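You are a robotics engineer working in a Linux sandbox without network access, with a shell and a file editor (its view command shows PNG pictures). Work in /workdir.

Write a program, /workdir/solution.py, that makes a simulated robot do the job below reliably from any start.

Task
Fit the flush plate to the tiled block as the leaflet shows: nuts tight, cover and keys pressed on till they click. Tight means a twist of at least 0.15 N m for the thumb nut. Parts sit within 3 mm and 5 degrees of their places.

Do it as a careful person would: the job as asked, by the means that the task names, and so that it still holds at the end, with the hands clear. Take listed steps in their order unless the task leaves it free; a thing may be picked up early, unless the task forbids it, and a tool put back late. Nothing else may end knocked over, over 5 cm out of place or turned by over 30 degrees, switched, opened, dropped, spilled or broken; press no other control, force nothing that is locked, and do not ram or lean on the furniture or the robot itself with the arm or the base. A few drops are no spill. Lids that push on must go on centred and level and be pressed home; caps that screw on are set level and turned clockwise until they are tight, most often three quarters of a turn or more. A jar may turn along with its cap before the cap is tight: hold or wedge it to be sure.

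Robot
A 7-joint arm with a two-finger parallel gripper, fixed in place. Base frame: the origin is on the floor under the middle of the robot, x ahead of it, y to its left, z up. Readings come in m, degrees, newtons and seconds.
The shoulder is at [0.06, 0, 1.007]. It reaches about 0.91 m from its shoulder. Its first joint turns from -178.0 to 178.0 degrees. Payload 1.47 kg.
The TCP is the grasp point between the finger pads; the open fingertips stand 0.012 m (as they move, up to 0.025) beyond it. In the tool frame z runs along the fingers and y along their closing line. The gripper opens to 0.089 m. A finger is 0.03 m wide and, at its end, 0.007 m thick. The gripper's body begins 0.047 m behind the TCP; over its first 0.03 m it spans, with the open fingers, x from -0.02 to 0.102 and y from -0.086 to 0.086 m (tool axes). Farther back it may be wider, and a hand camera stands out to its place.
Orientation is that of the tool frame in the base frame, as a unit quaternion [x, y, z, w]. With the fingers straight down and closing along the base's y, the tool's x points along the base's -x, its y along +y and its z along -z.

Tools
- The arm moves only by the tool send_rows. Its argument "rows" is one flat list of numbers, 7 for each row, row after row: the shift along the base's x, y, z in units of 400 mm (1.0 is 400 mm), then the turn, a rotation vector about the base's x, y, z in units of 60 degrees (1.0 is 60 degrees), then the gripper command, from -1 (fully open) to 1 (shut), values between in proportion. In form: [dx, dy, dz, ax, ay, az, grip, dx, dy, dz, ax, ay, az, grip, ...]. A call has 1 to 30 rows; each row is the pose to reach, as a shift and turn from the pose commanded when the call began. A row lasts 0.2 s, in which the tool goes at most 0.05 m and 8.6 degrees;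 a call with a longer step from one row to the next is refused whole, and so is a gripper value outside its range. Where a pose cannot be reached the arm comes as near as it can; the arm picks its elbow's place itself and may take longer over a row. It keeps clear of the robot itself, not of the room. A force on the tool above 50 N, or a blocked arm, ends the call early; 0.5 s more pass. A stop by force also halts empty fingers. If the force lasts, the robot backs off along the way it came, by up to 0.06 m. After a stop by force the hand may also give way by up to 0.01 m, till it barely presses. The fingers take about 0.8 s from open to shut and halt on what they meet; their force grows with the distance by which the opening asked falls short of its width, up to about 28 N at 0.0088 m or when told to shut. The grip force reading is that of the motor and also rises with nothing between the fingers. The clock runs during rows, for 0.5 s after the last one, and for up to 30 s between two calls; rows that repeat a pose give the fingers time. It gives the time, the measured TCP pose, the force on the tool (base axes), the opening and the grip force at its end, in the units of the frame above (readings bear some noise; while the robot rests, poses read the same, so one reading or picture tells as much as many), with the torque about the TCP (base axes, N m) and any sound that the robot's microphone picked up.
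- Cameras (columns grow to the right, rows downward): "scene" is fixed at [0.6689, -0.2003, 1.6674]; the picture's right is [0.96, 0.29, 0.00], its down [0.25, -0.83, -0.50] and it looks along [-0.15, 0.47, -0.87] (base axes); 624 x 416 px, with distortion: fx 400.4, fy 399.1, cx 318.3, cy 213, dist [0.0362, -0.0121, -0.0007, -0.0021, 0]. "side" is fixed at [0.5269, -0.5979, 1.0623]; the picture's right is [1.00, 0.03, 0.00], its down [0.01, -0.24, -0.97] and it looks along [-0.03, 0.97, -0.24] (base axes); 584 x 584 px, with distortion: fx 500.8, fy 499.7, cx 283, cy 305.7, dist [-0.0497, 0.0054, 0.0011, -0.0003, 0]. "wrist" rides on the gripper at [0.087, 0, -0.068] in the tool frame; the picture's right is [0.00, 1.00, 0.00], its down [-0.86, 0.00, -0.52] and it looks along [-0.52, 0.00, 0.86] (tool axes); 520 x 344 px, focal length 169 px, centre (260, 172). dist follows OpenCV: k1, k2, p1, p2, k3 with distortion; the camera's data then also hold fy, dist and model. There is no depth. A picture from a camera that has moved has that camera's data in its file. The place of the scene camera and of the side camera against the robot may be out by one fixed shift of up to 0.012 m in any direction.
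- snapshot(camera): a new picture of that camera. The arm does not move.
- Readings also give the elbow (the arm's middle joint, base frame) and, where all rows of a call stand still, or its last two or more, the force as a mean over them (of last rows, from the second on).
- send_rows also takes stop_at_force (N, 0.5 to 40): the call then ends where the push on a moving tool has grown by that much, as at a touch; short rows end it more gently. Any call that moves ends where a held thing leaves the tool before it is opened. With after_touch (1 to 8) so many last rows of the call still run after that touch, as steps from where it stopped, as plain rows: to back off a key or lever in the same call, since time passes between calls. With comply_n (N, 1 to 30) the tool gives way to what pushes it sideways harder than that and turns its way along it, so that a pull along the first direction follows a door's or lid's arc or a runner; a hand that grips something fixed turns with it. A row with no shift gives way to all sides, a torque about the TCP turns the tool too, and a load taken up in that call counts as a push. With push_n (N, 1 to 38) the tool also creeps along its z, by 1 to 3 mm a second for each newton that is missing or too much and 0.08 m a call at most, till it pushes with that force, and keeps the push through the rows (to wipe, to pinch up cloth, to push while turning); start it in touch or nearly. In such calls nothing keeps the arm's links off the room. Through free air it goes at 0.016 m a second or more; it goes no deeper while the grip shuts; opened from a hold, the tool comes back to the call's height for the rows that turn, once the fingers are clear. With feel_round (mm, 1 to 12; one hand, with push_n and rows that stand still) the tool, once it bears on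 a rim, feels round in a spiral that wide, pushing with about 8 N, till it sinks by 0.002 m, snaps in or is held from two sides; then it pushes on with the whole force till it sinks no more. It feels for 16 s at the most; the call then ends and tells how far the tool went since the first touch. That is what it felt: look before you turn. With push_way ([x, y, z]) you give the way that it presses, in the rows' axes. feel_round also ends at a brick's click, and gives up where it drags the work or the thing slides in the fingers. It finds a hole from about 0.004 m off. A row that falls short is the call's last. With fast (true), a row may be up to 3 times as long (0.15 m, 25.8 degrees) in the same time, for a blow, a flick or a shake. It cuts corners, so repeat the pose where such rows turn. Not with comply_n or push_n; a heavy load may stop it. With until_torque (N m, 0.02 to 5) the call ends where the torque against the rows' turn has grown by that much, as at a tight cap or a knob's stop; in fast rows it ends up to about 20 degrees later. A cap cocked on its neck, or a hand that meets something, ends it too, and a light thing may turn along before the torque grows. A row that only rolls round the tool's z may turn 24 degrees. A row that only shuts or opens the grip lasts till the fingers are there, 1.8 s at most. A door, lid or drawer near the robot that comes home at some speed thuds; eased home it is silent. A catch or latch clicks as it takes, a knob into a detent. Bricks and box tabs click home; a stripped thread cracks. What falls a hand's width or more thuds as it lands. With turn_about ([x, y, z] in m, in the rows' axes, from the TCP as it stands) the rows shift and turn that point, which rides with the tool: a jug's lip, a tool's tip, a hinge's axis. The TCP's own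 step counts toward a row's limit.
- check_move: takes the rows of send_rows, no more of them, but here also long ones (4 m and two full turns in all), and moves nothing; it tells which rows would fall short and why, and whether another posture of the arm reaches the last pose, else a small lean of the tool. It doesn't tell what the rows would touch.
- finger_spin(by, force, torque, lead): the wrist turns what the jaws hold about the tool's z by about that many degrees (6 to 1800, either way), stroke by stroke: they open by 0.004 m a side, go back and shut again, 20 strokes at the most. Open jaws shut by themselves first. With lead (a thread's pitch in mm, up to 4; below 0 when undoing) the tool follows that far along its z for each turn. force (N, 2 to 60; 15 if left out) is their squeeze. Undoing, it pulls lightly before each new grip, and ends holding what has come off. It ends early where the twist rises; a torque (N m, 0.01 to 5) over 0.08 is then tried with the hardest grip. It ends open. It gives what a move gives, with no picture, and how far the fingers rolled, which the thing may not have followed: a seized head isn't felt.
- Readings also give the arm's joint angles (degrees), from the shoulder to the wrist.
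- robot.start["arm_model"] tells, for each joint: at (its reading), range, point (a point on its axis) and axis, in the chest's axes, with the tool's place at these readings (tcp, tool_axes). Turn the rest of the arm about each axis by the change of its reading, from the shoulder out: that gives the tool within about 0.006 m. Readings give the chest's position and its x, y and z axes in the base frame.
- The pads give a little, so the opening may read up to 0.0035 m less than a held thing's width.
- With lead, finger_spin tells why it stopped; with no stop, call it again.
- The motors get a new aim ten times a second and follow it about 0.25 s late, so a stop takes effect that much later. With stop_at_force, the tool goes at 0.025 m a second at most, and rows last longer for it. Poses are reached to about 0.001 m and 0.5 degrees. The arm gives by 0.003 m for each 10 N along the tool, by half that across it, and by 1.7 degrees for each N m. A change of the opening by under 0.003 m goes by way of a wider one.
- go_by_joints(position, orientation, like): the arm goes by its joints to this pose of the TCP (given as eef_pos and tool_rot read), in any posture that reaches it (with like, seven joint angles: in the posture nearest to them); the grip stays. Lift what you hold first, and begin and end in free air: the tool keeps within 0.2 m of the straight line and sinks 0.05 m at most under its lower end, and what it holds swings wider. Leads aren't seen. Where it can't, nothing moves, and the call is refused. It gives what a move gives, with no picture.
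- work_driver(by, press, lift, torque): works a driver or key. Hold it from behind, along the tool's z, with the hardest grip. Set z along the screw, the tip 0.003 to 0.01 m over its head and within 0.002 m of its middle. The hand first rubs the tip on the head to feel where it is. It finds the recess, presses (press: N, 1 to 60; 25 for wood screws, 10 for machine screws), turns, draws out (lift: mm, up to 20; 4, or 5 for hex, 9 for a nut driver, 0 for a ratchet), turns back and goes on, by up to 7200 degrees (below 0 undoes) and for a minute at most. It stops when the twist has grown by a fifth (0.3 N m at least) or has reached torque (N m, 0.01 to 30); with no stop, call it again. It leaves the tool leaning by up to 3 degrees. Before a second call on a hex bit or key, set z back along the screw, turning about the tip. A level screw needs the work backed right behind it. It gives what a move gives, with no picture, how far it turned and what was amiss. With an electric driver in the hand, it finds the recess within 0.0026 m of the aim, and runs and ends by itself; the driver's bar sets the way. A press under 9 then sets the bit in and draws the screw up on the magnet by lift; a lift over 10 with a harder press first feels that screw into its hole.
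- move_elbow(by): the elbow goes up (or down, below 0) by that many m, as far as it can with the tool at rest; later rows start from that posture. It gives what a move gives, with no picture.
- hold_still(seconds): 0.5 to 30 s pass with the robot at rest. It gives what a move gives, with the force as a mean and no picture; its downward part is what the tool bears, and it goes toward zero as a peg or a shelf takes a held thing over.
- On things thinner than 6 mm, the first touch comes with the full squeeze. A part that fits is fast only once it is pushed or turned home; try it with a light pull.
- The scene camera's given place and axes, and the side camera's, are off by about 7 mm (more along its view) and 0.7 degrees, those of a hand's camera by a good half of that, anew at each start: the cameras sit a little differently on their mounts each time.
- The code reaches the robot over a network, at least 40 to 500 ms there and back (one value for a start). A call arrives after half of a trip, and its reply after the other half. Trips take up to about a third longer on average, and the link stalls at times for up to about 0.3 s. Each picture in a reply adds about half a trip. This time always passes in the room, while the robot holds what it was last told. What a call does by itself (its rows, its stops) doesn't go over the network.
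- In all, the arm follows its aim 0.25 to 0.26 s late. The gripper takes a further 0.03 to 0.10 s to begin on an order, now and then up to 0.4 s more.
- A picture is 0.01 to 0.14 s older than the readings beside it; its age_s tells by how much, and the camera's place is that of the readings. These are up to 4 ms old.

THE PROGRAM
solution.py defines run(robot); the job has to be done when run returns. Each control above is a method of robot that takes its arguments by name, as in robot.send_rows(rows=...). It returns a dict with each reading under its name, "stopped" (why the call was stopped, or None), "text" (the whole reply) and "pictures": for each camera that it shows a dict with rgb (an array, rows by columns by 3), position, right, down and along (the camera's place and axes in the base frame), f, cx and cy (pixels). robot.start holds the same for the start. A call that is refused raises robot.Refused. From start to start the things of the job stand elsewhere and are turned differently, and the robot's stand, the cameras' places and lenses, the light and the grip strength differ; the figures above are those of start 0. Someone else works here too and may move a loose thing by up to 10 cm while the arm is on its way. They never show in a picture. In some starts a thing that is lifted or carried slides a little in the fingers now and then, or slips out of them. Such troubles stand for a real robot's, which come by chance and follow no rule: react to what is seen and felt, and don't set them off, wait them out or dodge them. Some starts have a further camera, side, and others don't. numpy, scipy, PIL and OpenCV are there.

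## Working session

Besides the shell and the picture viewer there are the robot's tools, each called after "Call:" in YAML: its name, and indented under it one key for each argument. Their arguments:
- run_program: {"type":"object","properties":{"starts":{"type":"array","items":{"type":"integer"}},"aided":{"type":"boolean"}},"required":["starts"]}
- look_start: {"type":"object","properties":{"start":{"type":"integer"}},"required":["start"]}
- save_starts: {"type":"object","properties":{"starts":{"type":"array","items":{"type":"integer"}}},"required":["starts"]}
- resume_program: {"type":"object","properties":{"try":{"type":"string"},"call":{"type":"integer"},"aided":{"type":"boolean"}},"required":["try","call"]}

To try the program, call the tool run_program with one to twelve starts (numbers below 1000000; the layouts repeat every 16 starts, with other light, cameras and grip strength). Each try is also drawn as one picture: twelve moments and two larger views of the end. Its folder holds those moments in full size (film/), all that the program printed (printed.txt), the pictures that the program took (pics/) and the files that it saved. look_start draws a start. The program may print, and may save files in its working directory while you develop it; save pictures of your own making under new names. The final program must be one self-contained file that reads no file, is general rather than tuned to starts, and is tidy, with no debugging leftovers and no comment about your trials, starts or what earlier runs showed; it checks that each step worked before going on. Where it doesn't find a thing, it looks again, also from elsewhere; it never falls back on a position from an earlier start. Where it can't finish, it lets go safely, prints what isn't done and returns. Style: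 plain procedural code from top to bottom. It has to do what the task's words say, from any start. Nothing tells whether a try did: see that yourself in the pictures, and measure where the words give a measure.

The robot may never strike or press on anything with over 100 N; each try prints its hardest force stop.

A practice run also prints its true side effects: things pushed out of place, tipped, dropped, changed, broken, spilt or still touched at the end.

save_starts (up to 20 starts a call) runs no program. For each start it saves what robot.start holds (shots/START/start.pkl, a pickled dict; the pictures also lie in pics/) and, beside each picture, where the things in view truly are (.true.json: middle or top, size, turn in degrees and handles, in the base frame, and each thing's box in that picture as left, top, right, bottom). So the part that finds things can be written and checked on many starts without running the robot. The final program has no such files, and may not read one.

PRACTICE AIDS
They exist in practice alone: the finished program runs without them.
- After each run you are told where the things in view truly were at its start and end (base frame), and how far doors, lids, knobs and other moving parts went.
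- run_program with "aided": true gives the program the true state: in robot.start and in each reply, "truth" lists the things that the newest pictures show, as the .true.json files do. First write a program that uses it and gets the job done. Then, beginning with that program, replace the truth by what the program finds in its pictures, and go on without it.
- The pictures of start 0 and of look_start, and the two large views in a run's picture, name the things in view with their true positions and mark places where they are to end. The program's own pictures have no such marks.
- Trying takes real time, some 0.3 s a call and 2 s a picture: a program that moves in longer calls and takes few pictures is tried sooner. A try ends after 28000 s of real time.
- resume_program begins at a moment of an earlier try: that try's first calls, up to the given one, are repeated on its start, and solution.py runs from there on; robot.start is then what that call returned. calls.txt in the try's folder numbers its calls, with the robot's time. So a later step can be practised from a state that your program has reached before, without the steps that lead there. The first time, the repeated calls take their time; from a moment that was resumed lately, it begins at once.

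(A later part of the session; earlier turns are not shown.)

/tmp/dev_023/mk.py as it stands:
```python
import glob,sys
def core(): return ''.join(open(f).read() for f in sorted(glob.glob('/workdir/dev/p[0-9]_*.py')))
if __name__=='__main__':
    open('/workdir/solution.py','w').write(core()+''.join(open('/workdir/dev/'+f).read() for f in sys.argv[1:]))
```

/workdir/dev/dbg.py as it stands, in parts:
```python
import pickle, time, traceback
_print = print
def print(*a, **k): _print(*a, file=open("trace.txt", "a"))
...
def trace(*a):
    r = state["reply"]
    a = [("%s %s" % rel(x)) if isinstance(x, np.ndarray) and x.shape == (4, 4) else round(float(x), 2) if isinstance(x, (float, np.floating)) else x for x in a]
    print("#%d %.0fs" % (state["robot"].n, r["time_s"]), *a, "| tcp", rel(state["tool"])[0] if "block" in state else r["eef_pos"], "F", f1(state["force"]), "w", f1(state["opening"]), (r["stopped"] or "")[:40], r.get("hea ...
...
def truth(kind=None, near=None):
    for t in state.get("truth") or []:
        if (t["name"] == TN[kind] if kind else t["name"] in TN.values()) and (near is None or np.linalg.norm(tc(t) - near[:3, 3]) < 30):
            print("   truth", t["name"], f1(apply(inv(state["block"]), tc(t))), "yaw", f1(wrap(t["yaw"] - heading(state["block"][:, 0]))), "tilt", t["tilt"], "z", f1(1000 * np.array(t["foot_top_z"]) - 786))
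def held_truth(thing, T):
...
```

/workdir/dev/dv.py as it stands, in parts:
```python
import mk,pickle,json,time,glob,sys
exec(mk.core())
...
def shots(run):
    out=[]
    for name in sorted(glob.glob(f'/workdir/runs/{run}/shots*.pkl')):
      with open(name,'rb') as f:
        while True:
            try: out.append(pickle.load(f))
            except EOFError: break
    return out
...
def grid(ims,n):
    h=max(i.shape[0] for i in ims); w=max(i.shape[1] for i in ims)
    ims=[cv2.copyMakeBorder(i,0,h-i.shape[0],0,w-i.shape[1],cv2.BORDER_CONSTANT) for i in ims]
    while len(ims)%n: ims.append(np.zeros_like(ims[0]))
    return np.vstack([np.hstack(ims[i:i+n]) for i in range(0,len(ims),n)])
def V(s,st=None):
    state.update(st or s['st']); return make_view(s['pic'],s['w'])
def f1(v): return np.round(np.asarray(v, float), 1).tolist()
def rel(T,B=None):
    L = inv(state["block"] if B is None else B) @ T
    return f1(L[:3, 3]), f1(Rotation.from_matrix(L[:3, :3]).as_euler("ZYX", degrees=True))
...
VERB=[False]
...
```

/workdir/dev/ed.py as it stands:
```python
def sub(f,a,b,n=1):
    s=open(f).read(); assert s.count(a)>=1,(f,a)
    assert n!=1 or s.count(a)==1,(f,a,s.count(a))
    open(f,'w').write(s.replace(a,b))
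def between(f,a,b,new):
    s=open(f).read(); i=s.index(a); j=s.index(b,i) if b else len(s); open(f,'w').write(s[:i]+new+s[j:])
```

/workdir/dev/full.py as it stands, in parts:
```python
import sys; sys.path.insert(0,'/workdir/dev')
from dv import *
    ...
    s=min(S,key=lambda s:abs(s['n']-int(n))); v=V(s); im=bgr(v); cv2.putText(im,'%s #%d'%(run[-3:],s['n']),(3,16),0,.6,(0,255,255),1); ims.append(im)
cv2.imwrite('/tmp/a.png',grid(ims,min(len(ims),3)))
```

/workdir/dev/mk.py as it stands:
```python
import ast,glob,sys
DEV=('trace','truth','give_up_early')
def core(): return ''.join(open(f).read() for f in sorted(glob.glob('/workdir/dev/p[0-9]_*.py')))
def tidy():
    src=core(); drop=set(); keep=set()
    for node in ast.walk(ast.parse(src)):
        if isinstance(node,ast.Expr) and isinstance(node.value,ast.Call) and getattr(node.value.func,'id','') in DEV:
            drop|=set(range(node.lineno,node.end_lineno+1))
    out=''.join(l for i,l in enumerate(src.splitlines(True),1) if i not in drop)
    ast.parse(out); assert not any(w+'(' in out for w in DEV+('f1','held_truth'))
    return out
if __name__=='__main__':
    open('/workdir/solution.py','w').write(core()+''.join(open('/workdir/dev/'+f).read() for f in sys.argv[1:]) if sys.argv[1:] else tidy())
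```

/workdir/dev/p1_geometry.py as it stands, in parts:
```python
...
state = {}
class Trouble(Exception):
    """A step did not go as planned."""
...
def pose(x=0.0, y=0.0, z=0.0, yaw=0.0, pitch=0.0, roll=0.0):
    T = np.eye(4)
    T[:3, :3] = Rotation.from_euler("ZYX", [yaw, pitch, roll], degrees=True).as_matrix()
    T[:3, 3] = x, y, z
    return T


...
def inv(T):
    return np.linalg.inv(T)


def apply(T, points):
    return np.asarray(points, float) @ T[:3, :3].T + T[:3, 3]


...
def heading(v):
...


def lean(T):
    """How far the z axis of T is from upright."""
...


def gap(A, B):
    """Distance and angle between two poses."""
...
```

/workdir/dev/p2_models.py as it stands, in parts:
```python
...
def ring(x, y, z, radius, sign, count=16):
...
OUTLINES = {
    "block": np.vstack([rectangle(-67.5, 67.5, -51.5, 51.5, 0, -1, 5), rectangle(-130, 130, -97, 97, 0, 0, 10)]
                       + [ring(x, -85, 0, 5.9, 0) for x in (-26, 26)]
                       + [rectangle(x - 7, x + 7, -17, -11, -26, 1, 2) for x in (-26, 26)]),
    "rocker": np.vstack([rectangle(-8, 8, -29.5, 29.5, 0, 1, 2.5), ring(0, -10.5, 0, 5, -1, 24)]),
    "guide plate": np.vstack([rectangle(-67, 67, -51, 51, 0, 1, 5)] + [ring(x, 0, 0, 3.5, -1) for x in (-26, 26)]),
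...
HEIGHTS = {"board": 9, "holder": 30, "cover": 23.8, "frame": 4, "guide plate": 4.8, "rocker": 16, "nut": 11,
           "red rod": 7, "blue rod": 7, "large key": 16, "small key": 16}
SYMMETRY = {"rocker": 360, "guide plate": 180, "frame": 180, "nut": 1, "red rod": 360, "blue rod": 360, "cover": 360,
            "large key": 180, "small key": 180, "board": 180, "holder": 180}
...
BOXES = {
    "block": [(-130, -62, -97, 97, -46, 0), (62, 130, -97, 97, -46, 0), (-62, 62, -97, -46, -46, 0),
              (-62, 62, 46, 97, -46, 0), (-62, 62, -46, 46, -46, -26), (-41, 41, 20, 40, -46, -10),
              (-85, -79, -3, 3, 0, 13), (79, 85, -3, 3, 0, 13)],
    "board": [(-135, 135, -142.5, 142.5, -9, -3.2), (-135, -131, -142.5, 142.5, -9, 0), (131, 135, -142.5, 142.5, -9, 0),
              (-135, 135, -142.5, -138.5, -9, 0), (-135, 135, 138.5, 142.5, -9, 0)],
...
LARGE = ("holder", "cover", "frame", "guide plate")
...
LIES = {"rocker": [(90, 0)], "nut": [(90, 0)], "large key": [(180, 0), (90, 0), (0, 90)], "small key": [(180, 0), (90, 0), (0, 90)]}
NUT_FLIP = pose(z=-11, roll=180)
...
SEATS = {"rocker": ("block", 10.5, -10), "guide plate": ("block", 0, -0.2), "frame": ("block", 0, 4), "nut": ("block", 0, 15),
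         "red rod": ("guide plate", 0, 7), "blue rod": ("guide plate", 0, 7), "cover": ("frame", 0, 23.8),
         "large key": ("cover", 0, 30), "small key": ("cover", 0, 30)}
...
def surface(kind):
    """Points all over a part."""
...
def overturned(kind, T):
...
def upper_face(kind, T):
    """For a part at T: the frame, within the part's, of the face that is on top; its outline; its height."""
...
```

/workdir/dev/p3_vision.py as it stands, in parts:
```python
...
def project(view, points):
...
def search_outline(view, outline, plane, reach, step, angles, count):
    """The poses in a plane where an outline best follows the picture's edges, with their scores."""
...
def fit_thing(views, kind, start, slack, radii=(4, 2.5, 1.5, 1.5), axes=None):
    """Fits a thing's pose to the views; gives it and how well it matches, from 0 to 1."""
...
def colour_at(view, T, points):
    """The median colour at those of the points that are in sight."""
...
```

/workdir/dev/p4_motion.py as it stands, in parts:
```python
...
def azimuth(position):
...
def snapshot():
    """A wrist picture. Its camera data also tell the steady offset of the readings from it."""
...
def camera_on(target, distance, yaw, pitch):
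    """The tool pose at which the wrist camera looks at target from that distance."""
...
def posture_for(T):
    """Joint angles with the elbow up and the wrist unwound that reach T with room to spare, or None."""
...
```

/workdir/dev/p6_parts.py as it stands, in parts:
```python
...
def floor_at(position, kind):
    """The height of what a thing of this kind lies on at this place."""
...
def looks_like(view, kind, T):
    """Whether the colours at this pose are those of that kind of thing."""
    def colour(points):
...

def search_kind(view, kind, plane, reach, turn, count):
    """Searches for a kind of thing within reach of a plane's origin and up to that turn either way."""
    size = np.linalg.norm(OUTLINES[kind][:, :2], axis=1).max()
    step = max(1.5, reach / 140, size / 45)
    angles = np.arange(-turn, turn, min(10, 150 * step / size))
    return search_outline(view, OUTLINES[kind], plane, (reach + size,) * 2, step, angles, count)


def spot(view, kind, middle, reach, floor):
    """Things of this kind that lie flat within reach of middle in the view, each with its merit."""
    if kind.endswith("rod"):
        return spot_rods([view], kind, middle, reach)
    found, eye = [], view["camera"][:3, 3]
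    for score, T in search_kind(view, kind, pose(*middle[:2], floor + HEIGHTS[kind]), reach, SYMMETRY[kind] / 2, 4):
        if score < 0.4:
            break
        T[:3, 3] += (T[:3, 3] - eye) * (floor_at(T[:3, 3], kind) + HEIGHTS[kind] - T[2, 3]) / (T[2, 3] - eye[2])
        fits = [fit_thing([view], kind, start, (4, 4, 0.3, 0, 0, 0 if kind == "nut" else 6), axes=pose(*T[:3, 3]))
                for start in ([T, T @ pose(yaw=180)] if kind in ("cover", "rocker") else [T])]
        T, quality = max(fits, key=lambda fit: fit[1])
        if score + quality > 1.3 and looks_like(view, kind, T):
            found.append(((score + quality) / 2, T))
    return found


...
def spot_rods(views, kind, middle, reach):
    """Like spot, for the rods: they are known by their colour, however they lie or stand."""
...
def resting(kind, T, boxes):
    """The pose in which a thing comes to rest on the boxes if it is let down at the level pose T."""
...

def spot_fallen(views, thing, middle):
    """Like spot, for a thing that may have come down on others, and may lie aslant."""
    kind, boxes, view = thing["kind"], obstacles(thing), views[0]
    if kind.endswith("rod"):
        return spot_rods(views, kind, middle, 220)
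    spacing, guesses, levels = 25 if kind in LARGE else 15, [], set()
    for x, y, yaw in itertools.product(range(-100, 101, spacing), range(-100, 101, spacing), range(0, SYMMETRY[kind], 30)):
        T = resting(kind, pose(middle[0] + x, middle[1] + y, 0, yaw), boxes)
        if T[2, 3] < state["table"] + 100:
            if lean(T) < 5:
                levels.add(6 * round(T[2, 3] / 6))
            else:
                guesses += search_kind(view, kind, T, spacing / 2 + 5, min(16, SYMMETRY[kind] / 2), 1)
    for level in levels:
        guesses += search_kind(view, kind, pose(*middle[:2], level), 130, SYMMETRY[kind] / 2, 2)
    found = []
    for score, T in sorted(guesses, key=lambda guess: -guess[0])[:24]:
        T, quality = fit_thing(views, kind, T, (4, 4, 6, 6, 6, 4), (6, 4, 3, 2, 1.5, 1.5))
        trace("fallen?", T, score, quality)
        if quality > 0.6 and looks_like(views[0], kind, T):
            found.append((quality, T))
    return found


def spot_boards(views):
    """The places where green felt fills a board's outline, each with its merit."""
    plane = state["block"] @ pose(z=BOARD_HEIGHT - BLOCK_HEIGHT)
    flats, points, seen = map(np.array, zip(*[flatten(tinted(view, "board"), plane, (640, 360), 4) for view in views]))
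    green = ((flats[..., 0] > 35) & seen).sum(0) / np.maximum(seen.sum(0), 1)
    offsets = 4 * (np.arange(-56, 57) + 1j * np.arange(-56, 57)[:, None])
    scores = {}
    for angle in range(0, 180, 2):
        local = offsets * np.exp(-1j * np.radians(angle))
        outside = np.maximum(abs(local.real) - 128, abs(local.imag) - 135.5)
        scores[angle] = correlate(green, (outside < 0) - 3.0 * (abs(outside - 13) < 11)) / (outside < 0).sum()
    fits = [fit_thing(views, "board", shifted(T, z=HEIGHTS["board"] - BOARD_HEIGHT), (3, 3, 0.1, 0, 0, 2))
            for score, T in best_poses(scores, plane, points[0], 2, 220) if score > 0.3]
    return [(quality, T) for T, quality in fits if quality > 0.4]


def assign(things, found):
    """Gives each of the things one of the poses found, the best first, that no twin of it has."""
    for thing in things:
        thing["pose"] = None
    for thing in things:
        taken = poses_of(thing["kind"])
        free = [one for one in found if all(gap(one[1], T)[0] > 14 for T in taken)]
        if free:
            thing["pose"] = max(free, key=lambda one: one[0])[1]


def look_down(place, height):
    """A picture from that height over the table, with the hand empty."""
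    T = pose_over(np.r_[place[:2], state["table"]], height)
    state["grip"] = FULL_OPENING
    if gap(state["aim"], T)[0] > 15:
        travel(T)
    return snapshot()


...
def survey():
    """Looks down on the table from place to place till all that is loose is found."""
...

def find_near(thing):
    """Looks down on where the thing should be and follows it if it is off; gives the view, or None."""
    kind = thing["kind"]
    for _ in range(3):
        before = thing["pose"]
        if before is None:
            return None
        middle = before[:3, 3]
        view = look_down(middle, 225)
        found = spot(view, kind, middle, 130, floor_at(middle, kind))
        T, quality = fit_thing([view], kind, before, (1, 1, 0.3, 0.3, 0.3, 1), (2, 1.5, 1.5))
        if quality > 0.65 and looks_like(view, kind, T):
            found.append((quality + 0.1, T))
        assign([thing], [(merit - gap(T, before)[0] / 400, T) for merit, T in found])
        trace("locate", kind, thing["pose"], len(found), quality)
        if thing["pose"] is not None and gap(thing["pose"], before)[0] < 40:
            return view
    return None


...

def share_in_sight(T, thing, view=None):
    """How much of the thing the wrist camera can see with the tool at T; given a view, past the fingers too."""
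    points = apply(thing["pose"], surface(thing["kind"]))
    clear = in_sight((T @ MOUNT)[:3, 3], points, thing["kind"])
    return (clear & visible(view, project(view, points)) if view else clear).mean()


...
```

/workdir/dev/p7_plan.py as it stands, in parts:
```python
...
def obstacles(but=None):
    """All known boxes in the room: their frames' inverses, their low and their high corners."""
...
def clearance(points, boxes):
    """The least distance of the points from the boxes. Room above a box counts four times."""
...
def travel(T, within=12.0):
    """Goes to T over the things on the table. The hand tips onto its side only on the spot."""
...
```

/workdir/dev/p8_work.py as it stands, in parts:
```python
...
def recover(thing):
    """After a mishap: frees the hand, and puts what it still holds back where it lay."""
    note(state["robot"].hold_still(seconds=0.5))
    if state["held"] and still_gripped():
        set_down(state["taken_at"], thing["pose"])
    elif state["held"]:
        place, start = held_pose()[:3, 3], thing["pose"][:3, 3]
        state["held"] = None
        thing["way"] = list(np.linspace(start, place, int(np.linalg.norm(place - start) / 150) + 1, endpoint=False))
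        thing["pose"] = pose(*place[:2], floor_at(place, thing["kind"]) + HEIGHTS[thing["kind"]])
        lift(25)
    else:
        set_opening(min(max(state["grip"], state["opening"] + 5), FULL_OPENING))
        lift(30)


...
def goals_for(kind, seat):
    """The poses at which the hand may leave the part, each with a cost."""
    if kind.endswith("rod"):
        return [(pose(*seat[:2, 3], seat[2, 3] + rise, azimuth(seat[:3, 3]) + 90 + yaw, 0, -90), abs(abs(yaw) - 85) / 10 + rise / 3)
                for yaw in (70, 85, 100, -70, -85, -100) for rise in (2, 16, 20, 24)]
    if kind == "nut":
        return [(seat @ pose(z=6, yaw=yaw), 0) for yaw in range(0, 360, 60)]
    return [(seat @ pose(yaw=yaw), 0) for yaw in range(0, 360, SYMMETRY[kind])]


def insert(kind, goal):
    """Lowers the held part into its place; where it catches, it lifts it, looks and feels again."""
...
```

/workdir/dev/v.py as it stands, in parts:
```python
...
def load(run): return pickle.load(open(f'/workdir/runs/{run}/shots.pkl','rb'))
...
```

```bash
cd /workdir/dev; cat > /tmp/e.py <<'E'
import sys; sys.path.insert(0,'/workdir/dev')
from ed import *
f='p6_parts.py'
sub(f,'''    if kind == "nut":
        top, around''','''    if overturned(kind, T):
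        top = colour(apply(upper_face(kind, T)[0], ring(0, 0, 0, 3, 0)[:, :3]))
        return top.max() < 1.35 * top.min() and (top.mean() < 1.3 if kind == "nut" else top.mean() > 1.3)
    if kind == "nut":
        top, around''')
between(f,'def search_kind','def spot(','''def search_part(view, outline, plane, reach, turn, count):
    """Searches for an outline within reach of a plane's origin and up to that turn either way."""
    size = np.linalg.norm(outline[:, :2], axis=1).max()
    step = max(1.5, reach / 140, size / 45)
    angles = np.arange(-turn, turn, min(10, 150 * step / size))
    return search_outline(view, outline, plane, (reach + size,) * 2, step, angles, count)


''')
sub(f,'search_kind(view, kind, pose(*middle[:2], floor + HEIGHTS[kind])','search_part(view, OUTLINES[kind], pose(*middle[:2], floor + HEIGHTS[kind])')
between(f,'def spot_fallen','def spot_boards','''def spot_fallen(views, thing, middle):
    """Like spot, for a thing that may have come down on others, aslant or overturned."""
    kind, boxes, view = thing["kind"], obstacles(thing), views[0]
    if kind.endswith("rod"):
        return spot_rods(views, kind, middle, 220)
    spacing, found = 25 if kind in LARGE else 15, []
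    rests = [resting(kind, pose(middle[0] + x, middle[1] + y, 0, yaw), boxes) for yaw in range(0, SYMMETRY[kind], 30)
             for x, y in itertools.product(range(-100, 101, spacing), repeat=2)]
    rests = [T for T in rests if T[2, 3] < state["table"] + 100]
    levels = {6 * round(T[2, 3] / 6) - HEIGHTS[kind] for T in rests if lean(T) < 5}
    for lie in [(0, 0)] + LIES.get(kind, []):
        face, outline, height = upper_face(kind, pose(0, 0, 0, 0, *lie))
        turn = 90 if any(lie) else SYMMETRY[kind] / 2
        guesses = [one for level in levels for one in search_part(view, outline, pose(*middle[:2], level + height), 130, turn, 3)]
        if height == HEIGHTS[kind]:
            guesses += [one for T in rests if lean(T) >= 5 for one in search_part(view, outline, T, spacing / 2 + 5, min(16, turn), 1)]
        for score, top in sorted(guesses, key=lambda guess: -guess[0])[:24]:
            T, quality = fit_thing(views, kind, top @ inv(face), (4, 4, 6, 6, 6, 4), (6, 4, 3, 2, 1.5, 1.5), top)
            trace("fallen?", lie, T, score, quality, looks_like(view, kind, T))
            if quality > 0.6 and looks_like(view, kind, T):
                found.append((quality - 0.15 * any(lie), T))
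    return found


''')
between(f,'def assign','def look_down','''def is_another(thing, T):
    """Whether most of the thing at T would be where its twin or a small part is known to be."""
    points = apply(T, surface(thing["kind"]))
    for other in state["things"]:
        twin = other["kind"] == thing["kind"]
        if other is not thing and other["pose"] is not None and (twin or other["kind"] in LIES):
            box, local = np.array(BOXES[other["kind"]][0]), apply(inv(other["pose"]), points)
            if ((local > box[::2] - 3) & (local < box[1::2] + (3, 3, 25 if twin else 3))).all(1).mean() > 0.5:
                return True
    return False


def assign(things, found):
    """Gives each of the things one of the poses found, the best first."""
    for thing in things:
        thing["pose"] = None
    for thing in things:
        thing["pose"] = next((T for _, T in sorted(found, key=lambda one: -one[0]) if not is_another(thing, T)), None)


''')
between(f,'def find_near','def share_in_sight','''def follow_others(view, thing):
    """Notes it where the view shows that other loose things have been pushed a little."""
    for other in state["things"]:
        kind, before = other["kind"], other["pose"]
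        if other is not thing and before is not None and not (other["settled"] and kind in SEATS):
            if fit_thing([view], kind, before, (0.5,) * 6, (1.5, 1.5))[1] < 0.4:
                T, quality = fit_thing([view], kind, before, (6, 6, 0.1, 0, 0, 4), (10, 6, 4, 3, 2, 1.5), pose(*before[:3, 3]))
                if quality > 0.75 and not is_another(other, T):
                    other["pose"] = T
                    trace("followed", kind, T, gap(T, before)[0])


def find_near(thing):
    """Looks down on where the thing should be and follows it if it is off; gives the view, or None."""
    kind = thing["kind"]
    for _ in range(3):
        before = thing["pose"]
        if before is None:
            return None
        middle = before[:3, 3]
        view = look_down(middle, 225)
        follow_others(view, thing)
        found = spot(view, kind, middle, 130, floor_at(middle, kind))
        if kind == "nut" and lean(before) > 135:
            found = [(merit, T @ NUT_FLIP) for merit, T in found]
        if overturned(kind, before):
            T, quality = fit_thing([view], kind, before, (3, 3, 0.3, 1, 1, 6), (6, 4, 3, 2, 1.5, 1.5), pose(*middle))
        else:
            T, quality = fit_thing([view], kind, before, (1, 1, 0.3, 0.3, 0.3, 1), (2, 1.5, 1.5))
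        if quality > 0.6 and looks_like(view, kind, T):
            found.append((quality + (0 if overturned(kind, T) else 0.1), T))
        assign([thing], [(merit - gap(T, before)[0] / 400, T) for merit, T in found])
        trace("locate", kind, thing["pose"], len(found), quality)
        if thing["pose"] is not None and gap(thing["pose"], before)[0] < 40:
            return view
    return None


def find_fallen(thing, place):
    """Looks at a place from above and aslant for the thing, however it lies; gives a view, or None."""
    views = [look_down(place, 270)]
    T = camera_on(np.r_[place[:2], state["table"] + 25], 260, azimuth(place) + 50, 0)
    if posture_for(T) is not None:
        travel(T)
    views.append(snapshot())
    assign([thing], spot_fallen(views, thing, place))
    trace("fallen", thing["pose"]); truth(thing["kind"])
    return find_near(thing)


def locate(thing):
    """Finds the thing: where it should be, or along the way that it was carried if it fell; else anywhere."""
    places = thing.pop("way", [])
    view = None
    if not places and thing["pose"] is not None:
        places = [thing["pose"][:3, 3]]
        view = find_near(thing)
    for place in places:
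        view = view or find_fallen(thing, place)
    if view is None:
        survey()
        view = find_near(thing) or find_fallen(thing, state["block"][:3, 3])
    if view is None:
        thing["way"] = places
        raise Trouble("the %s was not found" % thing["kind"])
    return view


''')
f='p8_work.py'
sub(f,'''        thing["way"] = list(np.linspace(start, place, int(np.linalg.norm(place - start) / 150) + 1, endpoint=False))
        thing["pose"] = pose(*place[:2], floor_at(place, thing["kind"]) + HEIGHTS[thing["kind"]])
''','''        thing.update(pose=None, way=list(np.linspace(place, start, int(np.linalg.norm(place - start) / 150 + 1.7))))
''')
E
python3 /tmp/e.py; grep -n "fallen None\|fallen \[" /workdir/runs/03[13]*/trace.txt | wc -l; cat t36.py | head -30
```

```text
191
from lay4 import *
import dv
src=open('x10.py').read(); dv.RNG=np.random.default_rng(); exec(src,dv.__dict__)
things=layout(1); th=[t for t in things if t['kind']=='red rod'][0]; th['pose']=state['block']@pose(-230,-100,-33.2,30)
for i in range(4):
    state['forced']=True; t=time.time(); p=dv.choose_plan(th,None); print(p['par'],p['risk'],p['cost'],p.keys() if i==0 else '',time.time()-t)
```

```bash
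cd /workdir/dev; cat > t40.py <<'E'
# t40.py part n : spot_fallen on all logged pairs where the thing is near
from dv import *
import dv,re
TN={"rocker":"rocker","guide plate":"guide plate","frame":"mounting frame","nut":"thumb nut","cover":"cover plate","large key":"large flush key","small key":"small flush key"}
def cases():
    out=[]
    for d in sorted(glob.glob('/workdir/runs/028_*')+glob.glob('/workdir/runs/03[13]_*')):
        run=d.split('/')[-1]; ns=[int(m) for m in re.findall(r'#(\d+) \d+s fallen [N\[]',open(d+'/trace.txt').read())]
        if not ns: continue
        S=shots(run); seen={}
        for i,s in enumerate(S):
            if s['n'] in ns and s['tag'] in TN:
                kind=s['tag']; v=V(s); place=apply(v['camera'],(0,0,260)); 
                fitted=[t['pose'][:3,3] for t in state['things'] if t['kind']==kind and t['settled']]
                ts=[t for t in s['truth'] or [] if t['name']==TN[kind] and all(np.linalg.norm(1000*np.array(t['centre'])-f)>12 for f in fitted) and t['centre'][2]>.7]
                ts=[t for t in ts if abs(1000*np.array(t['centre'])[:2]-place[:2]).max()<110]
                key=(kind,tuple(np.round(ts[0]['centre'],2)) if ts else None)
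                seen[key]=seen.get(key,0)+1
                if seen[key]<=(2 if ts else 1): out.append((run,S[i-1],s,place,ts))
    return out
def centre(kind,T): return apply(T,{"rocker":(0,0,-8),"guide plate":(0,0,3.1),"frame":(0,0,3.5),"nut":(0,0,-5.5),"cover":(0,0,-11.9)}.get(kind,(0,0,-8)))
def one(c,verb=False):
    run,a,b,place,ts=c; views=[V(a),V(b)]; kind=b['tag']; VERB[0]=verb
    loose=[t for t in state['things'] if t['kind']==kind and not t['settled']]
    th=min(loose,key=lambda t:0 if t['pose'] is None else np.linalg.norm(t['pose'][:2,3]-place[:2]))
    t0=time.time(); found=spot_fallen(views,th,place); assign([th],found); T=th['pose']; off=np.mean(state['offsets'],0)
    q=[round(m,2) for m,P in found if P is T]
    err=min([np.linalg.norm(centre(kind,T)-1000*np.array(t['centre'])-off) for t in ts],default=999) if T is not None else None
    tilt=[t['tilt'] for t in ts]
    good=(T is None and not ts) or (T is not None and err<4 and min(abs(lean(T)-x) if kind.endswith('key') else abs(abs(lean(T)-90)-abs(x-90)) for x in tilt)<8)
    return good,'%s #%d %s true %s -> %s %s %.0fs'%(run[4:],b['n'],kind,tilt,None if T is None else 'err %.1f lean %.0f at %s'%(err,lean(T),rel(T)[0]),q,time.time()-t0)
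if __name__=='__main__':
    import os
    if not os.path.exists('/tmp/cases.pkl'): pickle.dump(cases(),open('/tmp/cases.pkl','wb'))
    C=pickle.load(open('/tmp/cases.pkl','rb'))
    if sys.argv[1]=='n': print(len(C))
    elif sys.argv[1]=='v':
        for c in C:
            if c[0].endswith(sys.argv[2]) and c[2]['n']==int(sys.argv[3]): print(one(c,True)); print([(f1(apply(inv(state['block']),1000*np.array(t['centre']))),t['tilt'],t['yaw']-heading(state['block'][:,0])) for t in c[4]])
    else:
        for c in C[int(sys.argv[1])::int(sys.argv[2])]:
            g,s=one(c); print('ok ' if g else 'BAD',s,flush=True)
E
export OMP_NUM_THREADS=1; python3 t40.py n; (python3 t40.py 0 2 > /tmp/o0.txt 2>&1 & python3 t40.py 1 2 > /tmp/o1.txt 2>&1; wait); cat /tmp/o0.txt /tmp/o1.txt | grep -c "^ok"; cat /tmp/o0.txt /tmp/o1.txt | grep -v "^ok" | sort; cat /tmp/o0.txt /tmp/o1.txt | grep "^ok" | grep "lean \([4-9][0-9]\|1[0-9][0-9]\)" | sort
```

```text
100
Still running in the background as job /tmp/bash_jobs.1000/bedac129c2bd (pid 5197).
```

```bash
cat /tmp/bash_jobs.1000/bedac129c2bd/stdout /tmp/bash_jobs.1000/bedac129c2bd/stderr
```

```text
100
73
BAD start104 #118 rocker true [] -> err 999.0 lean 84 at [-13.4, 6.0, 13.2] [np.float64(0.47)] 14s
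BAD start104 #84 rocker true [114] -> err 145.7 lean 88 at [-31.5, -1.2, 11.3] [np.float64(0.61)] 16s
BAD start104 #92 rocker true [114] -> err 162.4 lean 101 at [-298.0, -27.4, -37.2] [np.float64(0.82)] 12s
BAD start107 #204 nut true [90] -> None [] 2s
BAD start107 #211 nut true [] -> err 999.0 lean 101 at [430.7, -63.1, -12.1] [np.float64(0.66)] 1s
BAD start107 #219 nut true [90] -> err 107.0 lean 84 at [289.7, 20.7, -17.3] [np.float64(0.49)] 1s
BAD start108 #254 nut true [90] -> None [] 1s
BAD start108 #45 rocker true [88] -> None [] 12s
BAD start108 #53 rocker true [88] -> None [] 13s
BAD start109 #41 rocker true [51] -> None [] 17s
BAD start109 #47 rocker true [] -> err 999.0 lean 98 at [-275.9, 17.8, -34.9] [np.float64(0.73)] 14s
BAD start110 #175 nut true [] -> err 999.0 lean 4 at [483.7, 12.6, -8.5] [np.float64(0.85)] 2s
BAD start110 #191 nut true [90] -> None [] 1s
BAD start110 #537 small key true [] -> err 999.0 lean 90 at [-12.1, -151.7, -26.8] [np.float64(0.85)] 12s
BAD start111 #475 small key true [] -> err 999.0 lean 179 at [212.5, -25.3, -40.4] [np.float64(0.85)] 14s
BAD start64 #167 nut true [] -> err 999.0 lean 2 at [149.0, -120.7, -30.5] [np.float64(0.67)] 1s
BAD start64 #467 large key true [] -> err 999.0 lean 91 at [10.4, 6.5, -20.0] [np.float64(0.77)] 8s
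BAD start64 #610 small key true [] -> err 999.0 lean 179 at [215.9, -38.5, -40.7] [np.float64(0.85)] 12s
BAD start81 #244 nut true [9] -> err 3.2 lean 23 at [171.8, -61.2, -24.1] [np.float64(0.77)] 1s
BAD start82 #468 small key true [] -> err 999.0 lean 93 at [154.5, -22.6, -14.4] [np.float64(0.85)] 9s
BAD start82 #472 small key true [90] -> err 150.2 lean 180 at [3.3, -54.7, 2.0] [np.float64(0.85)] 10s
BAD start82 #62 rocker true [35] -> None [] 15s
BAD start82 #68 rocker true [] -> err 999.0 lean 101 at [-300.1, -24.6, -29.8] [np.float64(0.66)] 10s
BAD start86 #179 rocker true [] -> err 999.0 lean 92 at [-46.9, -117.5, -34.5] [np.float64(0.81)] 13s
BAD start87 #304 large key true [] -> err 999.0 lean 175 at [170.5, -59.2, -36.5] [np.float64(0.83)] 11s
BAD start87 #441 small key true [] -> err 999.0 lean 179 at [77.1, -190.7, -46.0] [np.float64(0.85)] 10s
BAD start90 #157 nut true [] -> err 999.0 lean 90 at [281.7, -53.6, -30.2] [np.float64(0.7)] 2s
ok  start108 #248 nut true [90] -> err 0.9 lean 91 at [103.4, -85.0, 10.5] [np.float64(0.74)] 1s
ok  start109 #53 rocker true [51] -> err 1.3 lean 43 at [-86.5, -23.1, 18.3] [np.float64(0.68)] 16s
ok  start110 #172 nut true [90] -> err 0.6 lean 91 at [12.0, -22.1, 11.9] [np.float64(0.63)] 1s
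ok  start110 #541 small key true [90] -> err 1.3 lean 88 at [-12.4, -151.4, -27.2] [np.float64(0.83)] 8s
ok  start110 #545 small key true [90] -> err 2.2 lean 88 at [-11.9, -150.8, -26.2] [np.float64(0.85)] 13s
ok  start111 #486 small key true [180] -> err 1.4 lean 179 at [212.5, -24.6, -41.0] [np.float64(0.85)] 9s
ok  start111 #490 small key true [180] -> err 0.7 lean 178 at [212.2, -24.8, -39.4] [np.float64(0.85)] 10s
ok  start112 #302 large key true [180] -> err 1.7 lean 180 at [58.5, -160.5, -46.7] [np.float64(0.85)] 11s
ok  start112 #306 large key true [180] -> err 1.4 lean 179 at [58.1, -160.8, -46.6] [np.float64(0.85)] 11s
ok  start113 #109 rocker true [90] -> err 0.7 lean 89 at [-186.9, -176.5, -33.9] [np.float64(0.85)] 14s
ok  start113 #90 rocker true [90] -> err 0.7 lean 89 at [-188.0, -176.8, -33.8] [np.float64(0.85)] 12s
ok  start64 #618 small key true [180] -> err 1.1 lean 179 at [215.3, -37.8, -41.0] [np.float64(0.85)] 9s
ok  start64 #622 small key true [180] -> err 0.5 lean 179 at [215.9, -38.2, -40.6] [np.float64(0.85)] 12s
ok  start82 #464 small key true [90] -> err 1.8 lean 88 at [156.8, -23.2, -13.4] [np.float64(0.85)] 12s
ok  start86 #149 rocker true [90] -> err 1.8 lean 92 at [-46.8, -117.0, -32.4] [np.float64(0.85)] 15s
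ok  start86 #153 rocker true [90] -> err 0.6 lean 88 at [-46.8, -117.4, -33.2] [np.float64(0.78)] 10s
ok  start87 #308 large key true [175] -> err 0.3 lean 175 at [171.3, -59.7, -38.3] [np.float64(0.85)] 9s
ok  start87 #312 large key true [175] -> err 1.1 lean 176 at [171.9, -59.9, -38.9] [np.float64(0.85)] 12s
ok  start87 #447 small key true [180] -> err 0.6 lean 180 at [77.3, -190.6, -45.9] [np.float64(0.85)] 9s
ok  start90 #151 nut true [90] -> err 1.8 lean 90 at [281.9, -53.4, -27.5] [np.float64(0.71)] 1s
ok  start90 #161 nut true [90] -> err 1.5 lean 92 at [282.0, -53.5, -28.0] [np.float64(0.72)] 2s
```

```bash
cd /workdir/dev; cat > t41.py <<'E'
from t40 import *
C=pickle.load(open('/tmp/cases.pkl','rb')); ims=[]
for a in sys.argv[1:]:
    r,n=a.split(':')
    for run,a,b,place,ts in C:
        if run.endswith(r) and b['n']==int(n):
            col=[]
            for s in (a,b):
                v=V(s); P=1000*np.array(ts[0]['centre']); px=project(v,P[None])[0]; d=np.linalg.norm(v['camera'][:3,3]-P)
                R=(35 if 'nut' in s['tag'] else 60)*169/d; z=100/R; M=np.array([[z,0,100-z*px[0]],[0,z,100-z*px[1]]]); col.append(cv2.warpAffine(bgr(v),M,(200,200),flags=cv2.INTER_CUBIC))
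            cv2.putText(col[0],'%s #%s t%d'%(r,n,ts[0]['tilt']),(2,14),0,.5,(0,255,255),1); ims.append(np.vstack(col)); print(r,n,f1(apply(inv(state['block']),P)),f1(1000*np.array(ts[0]['foot_top_z'])-786))
cv2.imwrite('/tmp/a.png',grid(ims,len(ims)))
E
rm /tmp/a.png; python3 t41.py 104:84 108:45 109:41 82:62 107:204 107:219 108:254 110:191
```

```text
104 84 [-147.6, -93.9, -15.9] [-46.0, 14.0]
108 45 [-45.2, -32.0, -7.5] [-37.0, 24.0]
109 41 [-82.2, -20.4, 12.2] [-6.0, 30.0]
82 62 [-39.2, -24.3, -9.0] [-32.0, 15.0]
107 204 [179.5, 4.0, -29.0] [-45.0, -13.0]
107 219 [179.5, 4.0, -29.0] [-45.0, -13.0]
108 254 [104.8, -89.7, 10.5] [-5.0, 27.0]
110 191 [16.8, -24.6, 11.5] [-5.0, 26.0]
```

View /tmp/a.png

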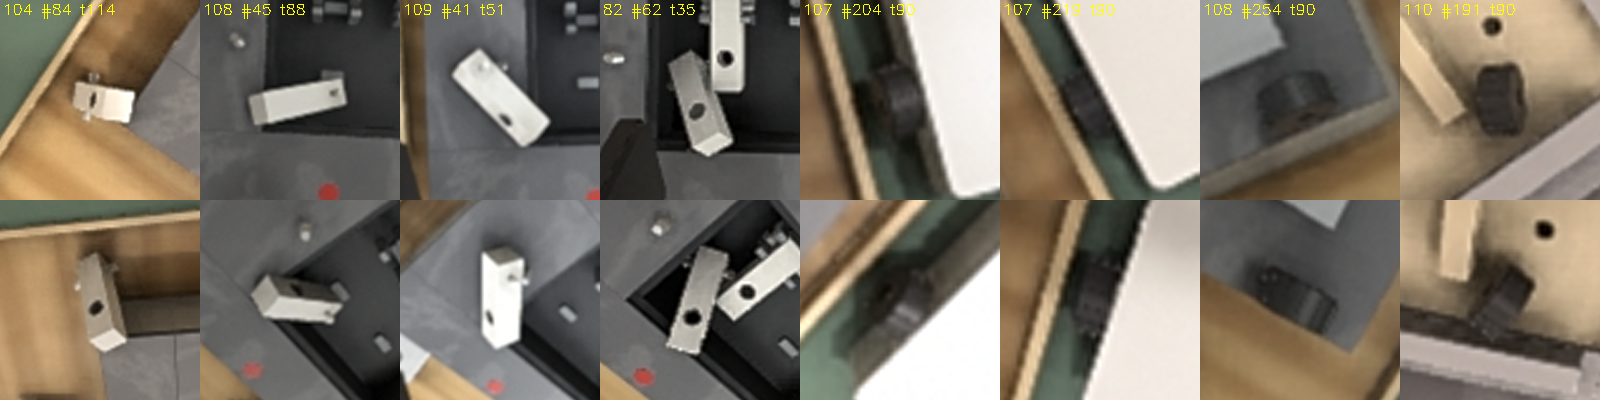

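```bash
cd /workdir/dev; cat > /tmp/e.py <<'E'
import sys; sys.path.insert(0,'/workdir/dev')
from ed import *
f='p6_parts.py'
sub(f,'''            trace("fallen?", lie, T, score, quality, looks_like(view, kind, T))
            if quality > 0.6 and looks_like(view, kind, T):
''','''            trace("fallen?", lie, T, score, quality, looks_like(view, kind, T), can_lie(kind, T, boxes))
            if quality > (0.75 if overturned(kind, T) else 0.6) and looks_like(view, kind, T) and can_lie(kind, T, boxes):
''')
sub(f,'def spot_fallen','''def can_lie(kind, T, boxes):
    """Whether a thing at T would neither float nor be sunk into the boxes."""
    points = apply(T, surface(kind))
    return kind in LARGE or clearance(points + (0, 0, 5), boxes) > -4 and clearance(points - (0, 0, 5), boxes) < 1


def spot_fallen''')
E
python3 /tmp/e.py; export OMP_NUM_THREADS=1; python3 t40.py v 110 191 | grep "(90, 0)\|^\[\|^(" | sed 's/np.float64//g' | sort -k11 | head -16| cut -c1-150;  python3 t40.py v 108 254 | grep "(90, 0)\|^\[\|^(" | sed 's/np.float64//g' | head -12| cut -c1-150
```

```text
(False, 'start110 #191 nut true [90] -> None [] 1s')
[([16.8, -24.6, 11.5], 90, (241.0295805036919))]
    fallen? (90, 0) ([-3.5, 15.0, -29.5], [0.0, 90.0, 0.0]) 0.68 0.0 False False
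    fallen? (90, 0) ([-4.9, -7.5, -29.5], [0.0, 90.0, 0.0]) 0.69 0.0 False False
    fallen? (90, 0) ([-6.4, -6.0, -35.5], [0.0, 90.0, 0.0]) 0.69 0.0 False False
    fallen? (90, 0) ([-6.5, 16.5, -35.5], [0.0, 90.0, 0.0]) 0.67 0.0 False False
    fallen? (90, 0) ([34.6, -47.0, -29.5], [90.0, 90.0, 0.0]) 0.62 0.0 False False
    fallen? (90, 0) ([153.0, 93.3, -30.6], [11.3, 85.8, 10.0]) 0.58 0.3 False True
    fallen? (90, 0) ([-31.7, 52.1, 13.9], [-81.6, 86.3, -171.4]) 0.67 0.46 False False
    fallen? (90, 0) ([40.5, -47.9, 12.0], [120.0, 89.5, 28.4]) 0.65 0.46 False False
    fallen? (90, 0) ([39.8, 53.5, 10.9], [-11.4, 89.9, -99.7]) 0.64 0.48 False False
    fallen? (90, 0) ([266.4, -186.4, -29.9], [2.3, 75.7, 7.9]) 0.65 0.5 False True
    fallen? (90, 0) ([259.0, -181.7, -17.4], [38.4, 85.7, 42.3]) 0.65 0.43 False False
    fallen? (90, 0) ([268.2, -189.0, -34.2], [-3.1, 73.8, 3.6]) 0.65 0.5 False False
    fallen? (90, 0) ([105.3, -84.7, 10.4], [151.4, 87.0, 156.8]) 0.64 0.41 True True
    fallen? (90, 0) ([92.6, -80.7, -30.5], [-4.9, 90.0, 0.0]) 0.61 0.0 True False
    fallen? (90, 0) ([247.5, -181.1, 10.3], [4.9, 82.3, 10.2]) 0.6 0.44 False False
    fallen? (90, 0) ([267.5, -175.1, -38.6], [156.2, 89.2, 161.1]) 0.59 0.43 False True
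    fallen? (90, 0) ([90.3, -79.6, -36.5], [-14.9, 90.0, 0.0]) 0.59 0.0 True False
    fallen? (90, 0) ([96.9, -78.6, -18.5], [-4.9, 90.0, 0.0]) 0.59 0.0 True False
    fallen? (90, 0) ([262.5, -174.0, -26.0], [-42.6, 89.2, -38.7]) 0.59 0.39 False True
    fallen? (90, 0) ([266.4, -174.6, -35.9], [59.4, 89.5, 62.5]) 0.58 0.4 False True
    fallen? (90, 0) ([112.3, -217.8, 5.3], [135.2, 87.4, 57.2]) 0.54 0.24 True False<string>:886: UserWarning: Gimbal lock detected. Setting third angle to zero since it is not possible to uniquely determine all angles.
<string>:886: UserWarning: Gimbal lock detected. Setting third angle to zero since it is not possible to uniquely determine all angles.
```

```bash
cd /workdir/dev; cat > /tmp/e.py <<'E'
import sys; sys.path.insert(0,'/workdir/dev')
from ed import *
f='p6_parts.py'
sub(f,'''pose(*middle[:2], level + height), 130, turn, 3)]
''','''pose(*middle[:2], level + height), 130, turn, 8)
                   if can_lie(kind, one[1] @ inv(face), boxes)]
''')
sub('dv.py','import mk,','import warnings; warnings.simplefilter("ignore")\nimport mk,')
sub('dbg.py','import pickle,','import warnings; warnings.simplefilter("ignore")\nimport pickle,')
sub('t40.py','''    good=(T is None and not ts)''','''    if T is not None and not ts:
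        alls=[t for s in (a,b) for t in s['truth'] or [] if t['name']==TN[kind] and np.linalg.norm(centre(kind,T)-1000*np.array(t['centre'])-off)<4]
        if alls: return True,'far'
    good=(T is None and not ts)''')
sub('t40.py','q=[round(m,2)','q=[round(float(m),2)')
E
python3 /tmp/e.py; export OMP_NUM_THREADS=1; (timeout 570 python3 t40.py 0 2 > /tmp/o0.txt 2>&1 & timeout 570 python3 t40.py 1 2 > /tmp/o1.txt 2>&1; wait); cat /tmp/o0.txt /tmp/o1.txt | wc -l; cat /tmp/o0.txt /tmp/o1.txt | grep -v "^ok" | sort
```

```text
80
BAD start104 #84 rocker true [114] -> err 145.7 lean 88 at [-31.5, -1.2, 11.3] [0.61] 17s
BAD start104 #92 rocker true [114] -> None [] 16s
BAD start106 #63 rocker true [40] -> None [] 16s
BAD start107 #204 nut true [90] -> None [] 2s
BAD start107 #211 nut true [] -> err 999.0 lean 90 at [375.8, -40.7, -15.1] [0.69] 2s
BAD start107 #219 nut true [90] -> None [] 2s
BAD start108 #254 nut true [90] -> None [] 2s
BAD start108 #45 rocker true [88] -> None [] 14s
BAD start108 #53 rocker true [88] -> None [] 14s
BAD start109 #41 rocker true [51] -> None [] 18s
BAD start109 #47 rocker true [] -> err 999.0 lean 10 at [-85.6, -22.8, 14.8] [0.66] 16s
BAD start110 #175 nut true [] -> err 999.0 lean 94 at [426.4, -66.9, -25.0] [0.63] 2s
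BAD start81 #244 nut true [9] -> err 3.2 lean 23 at [171.8, -61.2, -24.1] [0.77] 2s
BAD start82 #62 rocker true [35] -> None [] 13s
BAD start82 #68 rocker true [] -> err 999.0 lean 101 at [-300.1, -24.6, -29.8] [0.66] 12s
BAD start82 #76 rocker true [35] -> None [] 14s
```

```bash
cd /workdir/dev; export OMP_NUM_THREADS=1; python3 t40.py v 106 63 | grep "^\[\|^(\| 0\.[6-9][0-9]* [TF].* [TF]" | sed 's/np.float64//g' | head -6| cut -c1-150;  python3 t40.py v 82 76 | grep "^\[\|^(\| 0\.[6-9][0-9]* [TF].* [TF]" | sed 's/np.float64//g' | head -6| cut -c1-150; cat > t42.py <<'E'
from t40 import *
import dv
C=pickle.load(open('/tmp/cases.pkl','rb'))
for c in C:
    if c[2]['tag']=='nut':
        g,s=one(c); v=V(c[1]); V(c[2])
        for t in state['things']:
            if t['kind']=='nut' and t['pose'] is not None and 45<lean(t['pose'])<135:
                T=t['pose']; print(g,s,colour_at(v,T,apply(upper_face('nut',T)[0], ring(0, 0, 0, 3, 0)[:, :3]))/state['grey'])
E
python3 t42.py
```

```text
    fallen? (0, 0) ([-26.9, 10.6, -11.0], [-0.1, 16.9, 0.4]) 0.93 0.88 True False
    fallen? (0, 0) ([-26.8, 10.8, -9.9], [-0.2, -3.6, 1.0]) 0.86 0.99 True False
    fallen? (0, 0) ([-26.8, 10.8, -10.0], [-0.1, -2.9, -0.1]) 0.85 0.99 True False
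    fallen? (0, 0) ([-26.8, 10.8, -9.9], [-0.2, -3.6, 1.0]) 0.83 0.99 True False
    fallen? (0, 0) ([-26.8, 10.8, -10.0], [-0.1, -4.0, 0.6]) 0.82 0.99 True False
    fallen? (0, 0) ([-26.9, 10.6, -10.9], [-0.1, 16.6, 0.4]) 0.81 0.88 True False
    fallen? (0, 0) ([-26.1, 10.3, -10.0], [2.2, 1.7, 2.5]) 0.8 0.98 True False
    fallen? (0, 0) ([-26.1, 10.3, -10.1], [2.0, 1.8, 1.7]) 0.79 0.98 True False
    fallen? (0, 0) ([-26.2, 10.1, -9.3], [0.1, -19.8, 5.8]) 0.75 0.79 True False
    fallen? (0, 0) ([-26.5, 10.0, -7.8], [-0.9, -26.6, 7.8]) 0.74 0.76 True False
    fallen? (0, 0) ([-26.0, 10.3, -10.2], [1.1, 1.9, -0.1]) 0.73 0.98 True False
    fallen? (0, 0) ([-26.5, 10.0, -8.4], [-2.3, -24.9, 14.6]) 0.7 0.74 True False
True start90 #151 nut true [90] -> err 1.8 lean 90 at [281.9, -53.4, -27.5] [0.71] 2s [0.73 0.74 0.73]
True far [0.5  0.5  0.48]
True start90 #161 nut true [90] -> err 1.6 lean 92 at [282.0, -53.5, -27.9] [0.71] 2s [0.65 0.66 0.66]
False start107 #211 nut true [] -> err 999.0 lean 90 at [375.8, -40.7, -15.1] [0.69] 2s [0.42 0.47 0.4 ]
True start108 #248 nut true [90] -> err 0.9 lean 91 at [103.4, -85.0, 10.5] [0.74] 2s [0.5  0.52 0.51]
True start110 #172 nut true [90] -> err 0.6 lean 91 at [12.0, -22.1, 11.9] [0.63] 1s [0.76 0.76 0.76]
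False start110 #175 nut true [] -> err 999.0 lean 94 at [426.4, -66.9, -25.0] [0.63] 2s [0.96 1.08 0.93]
True start110 #191 nut true [90] -> err 1.3 lean 91 at [12.3, -22.0, 10.1] [0.69] 1s [0.47 0.47 0.45]
```

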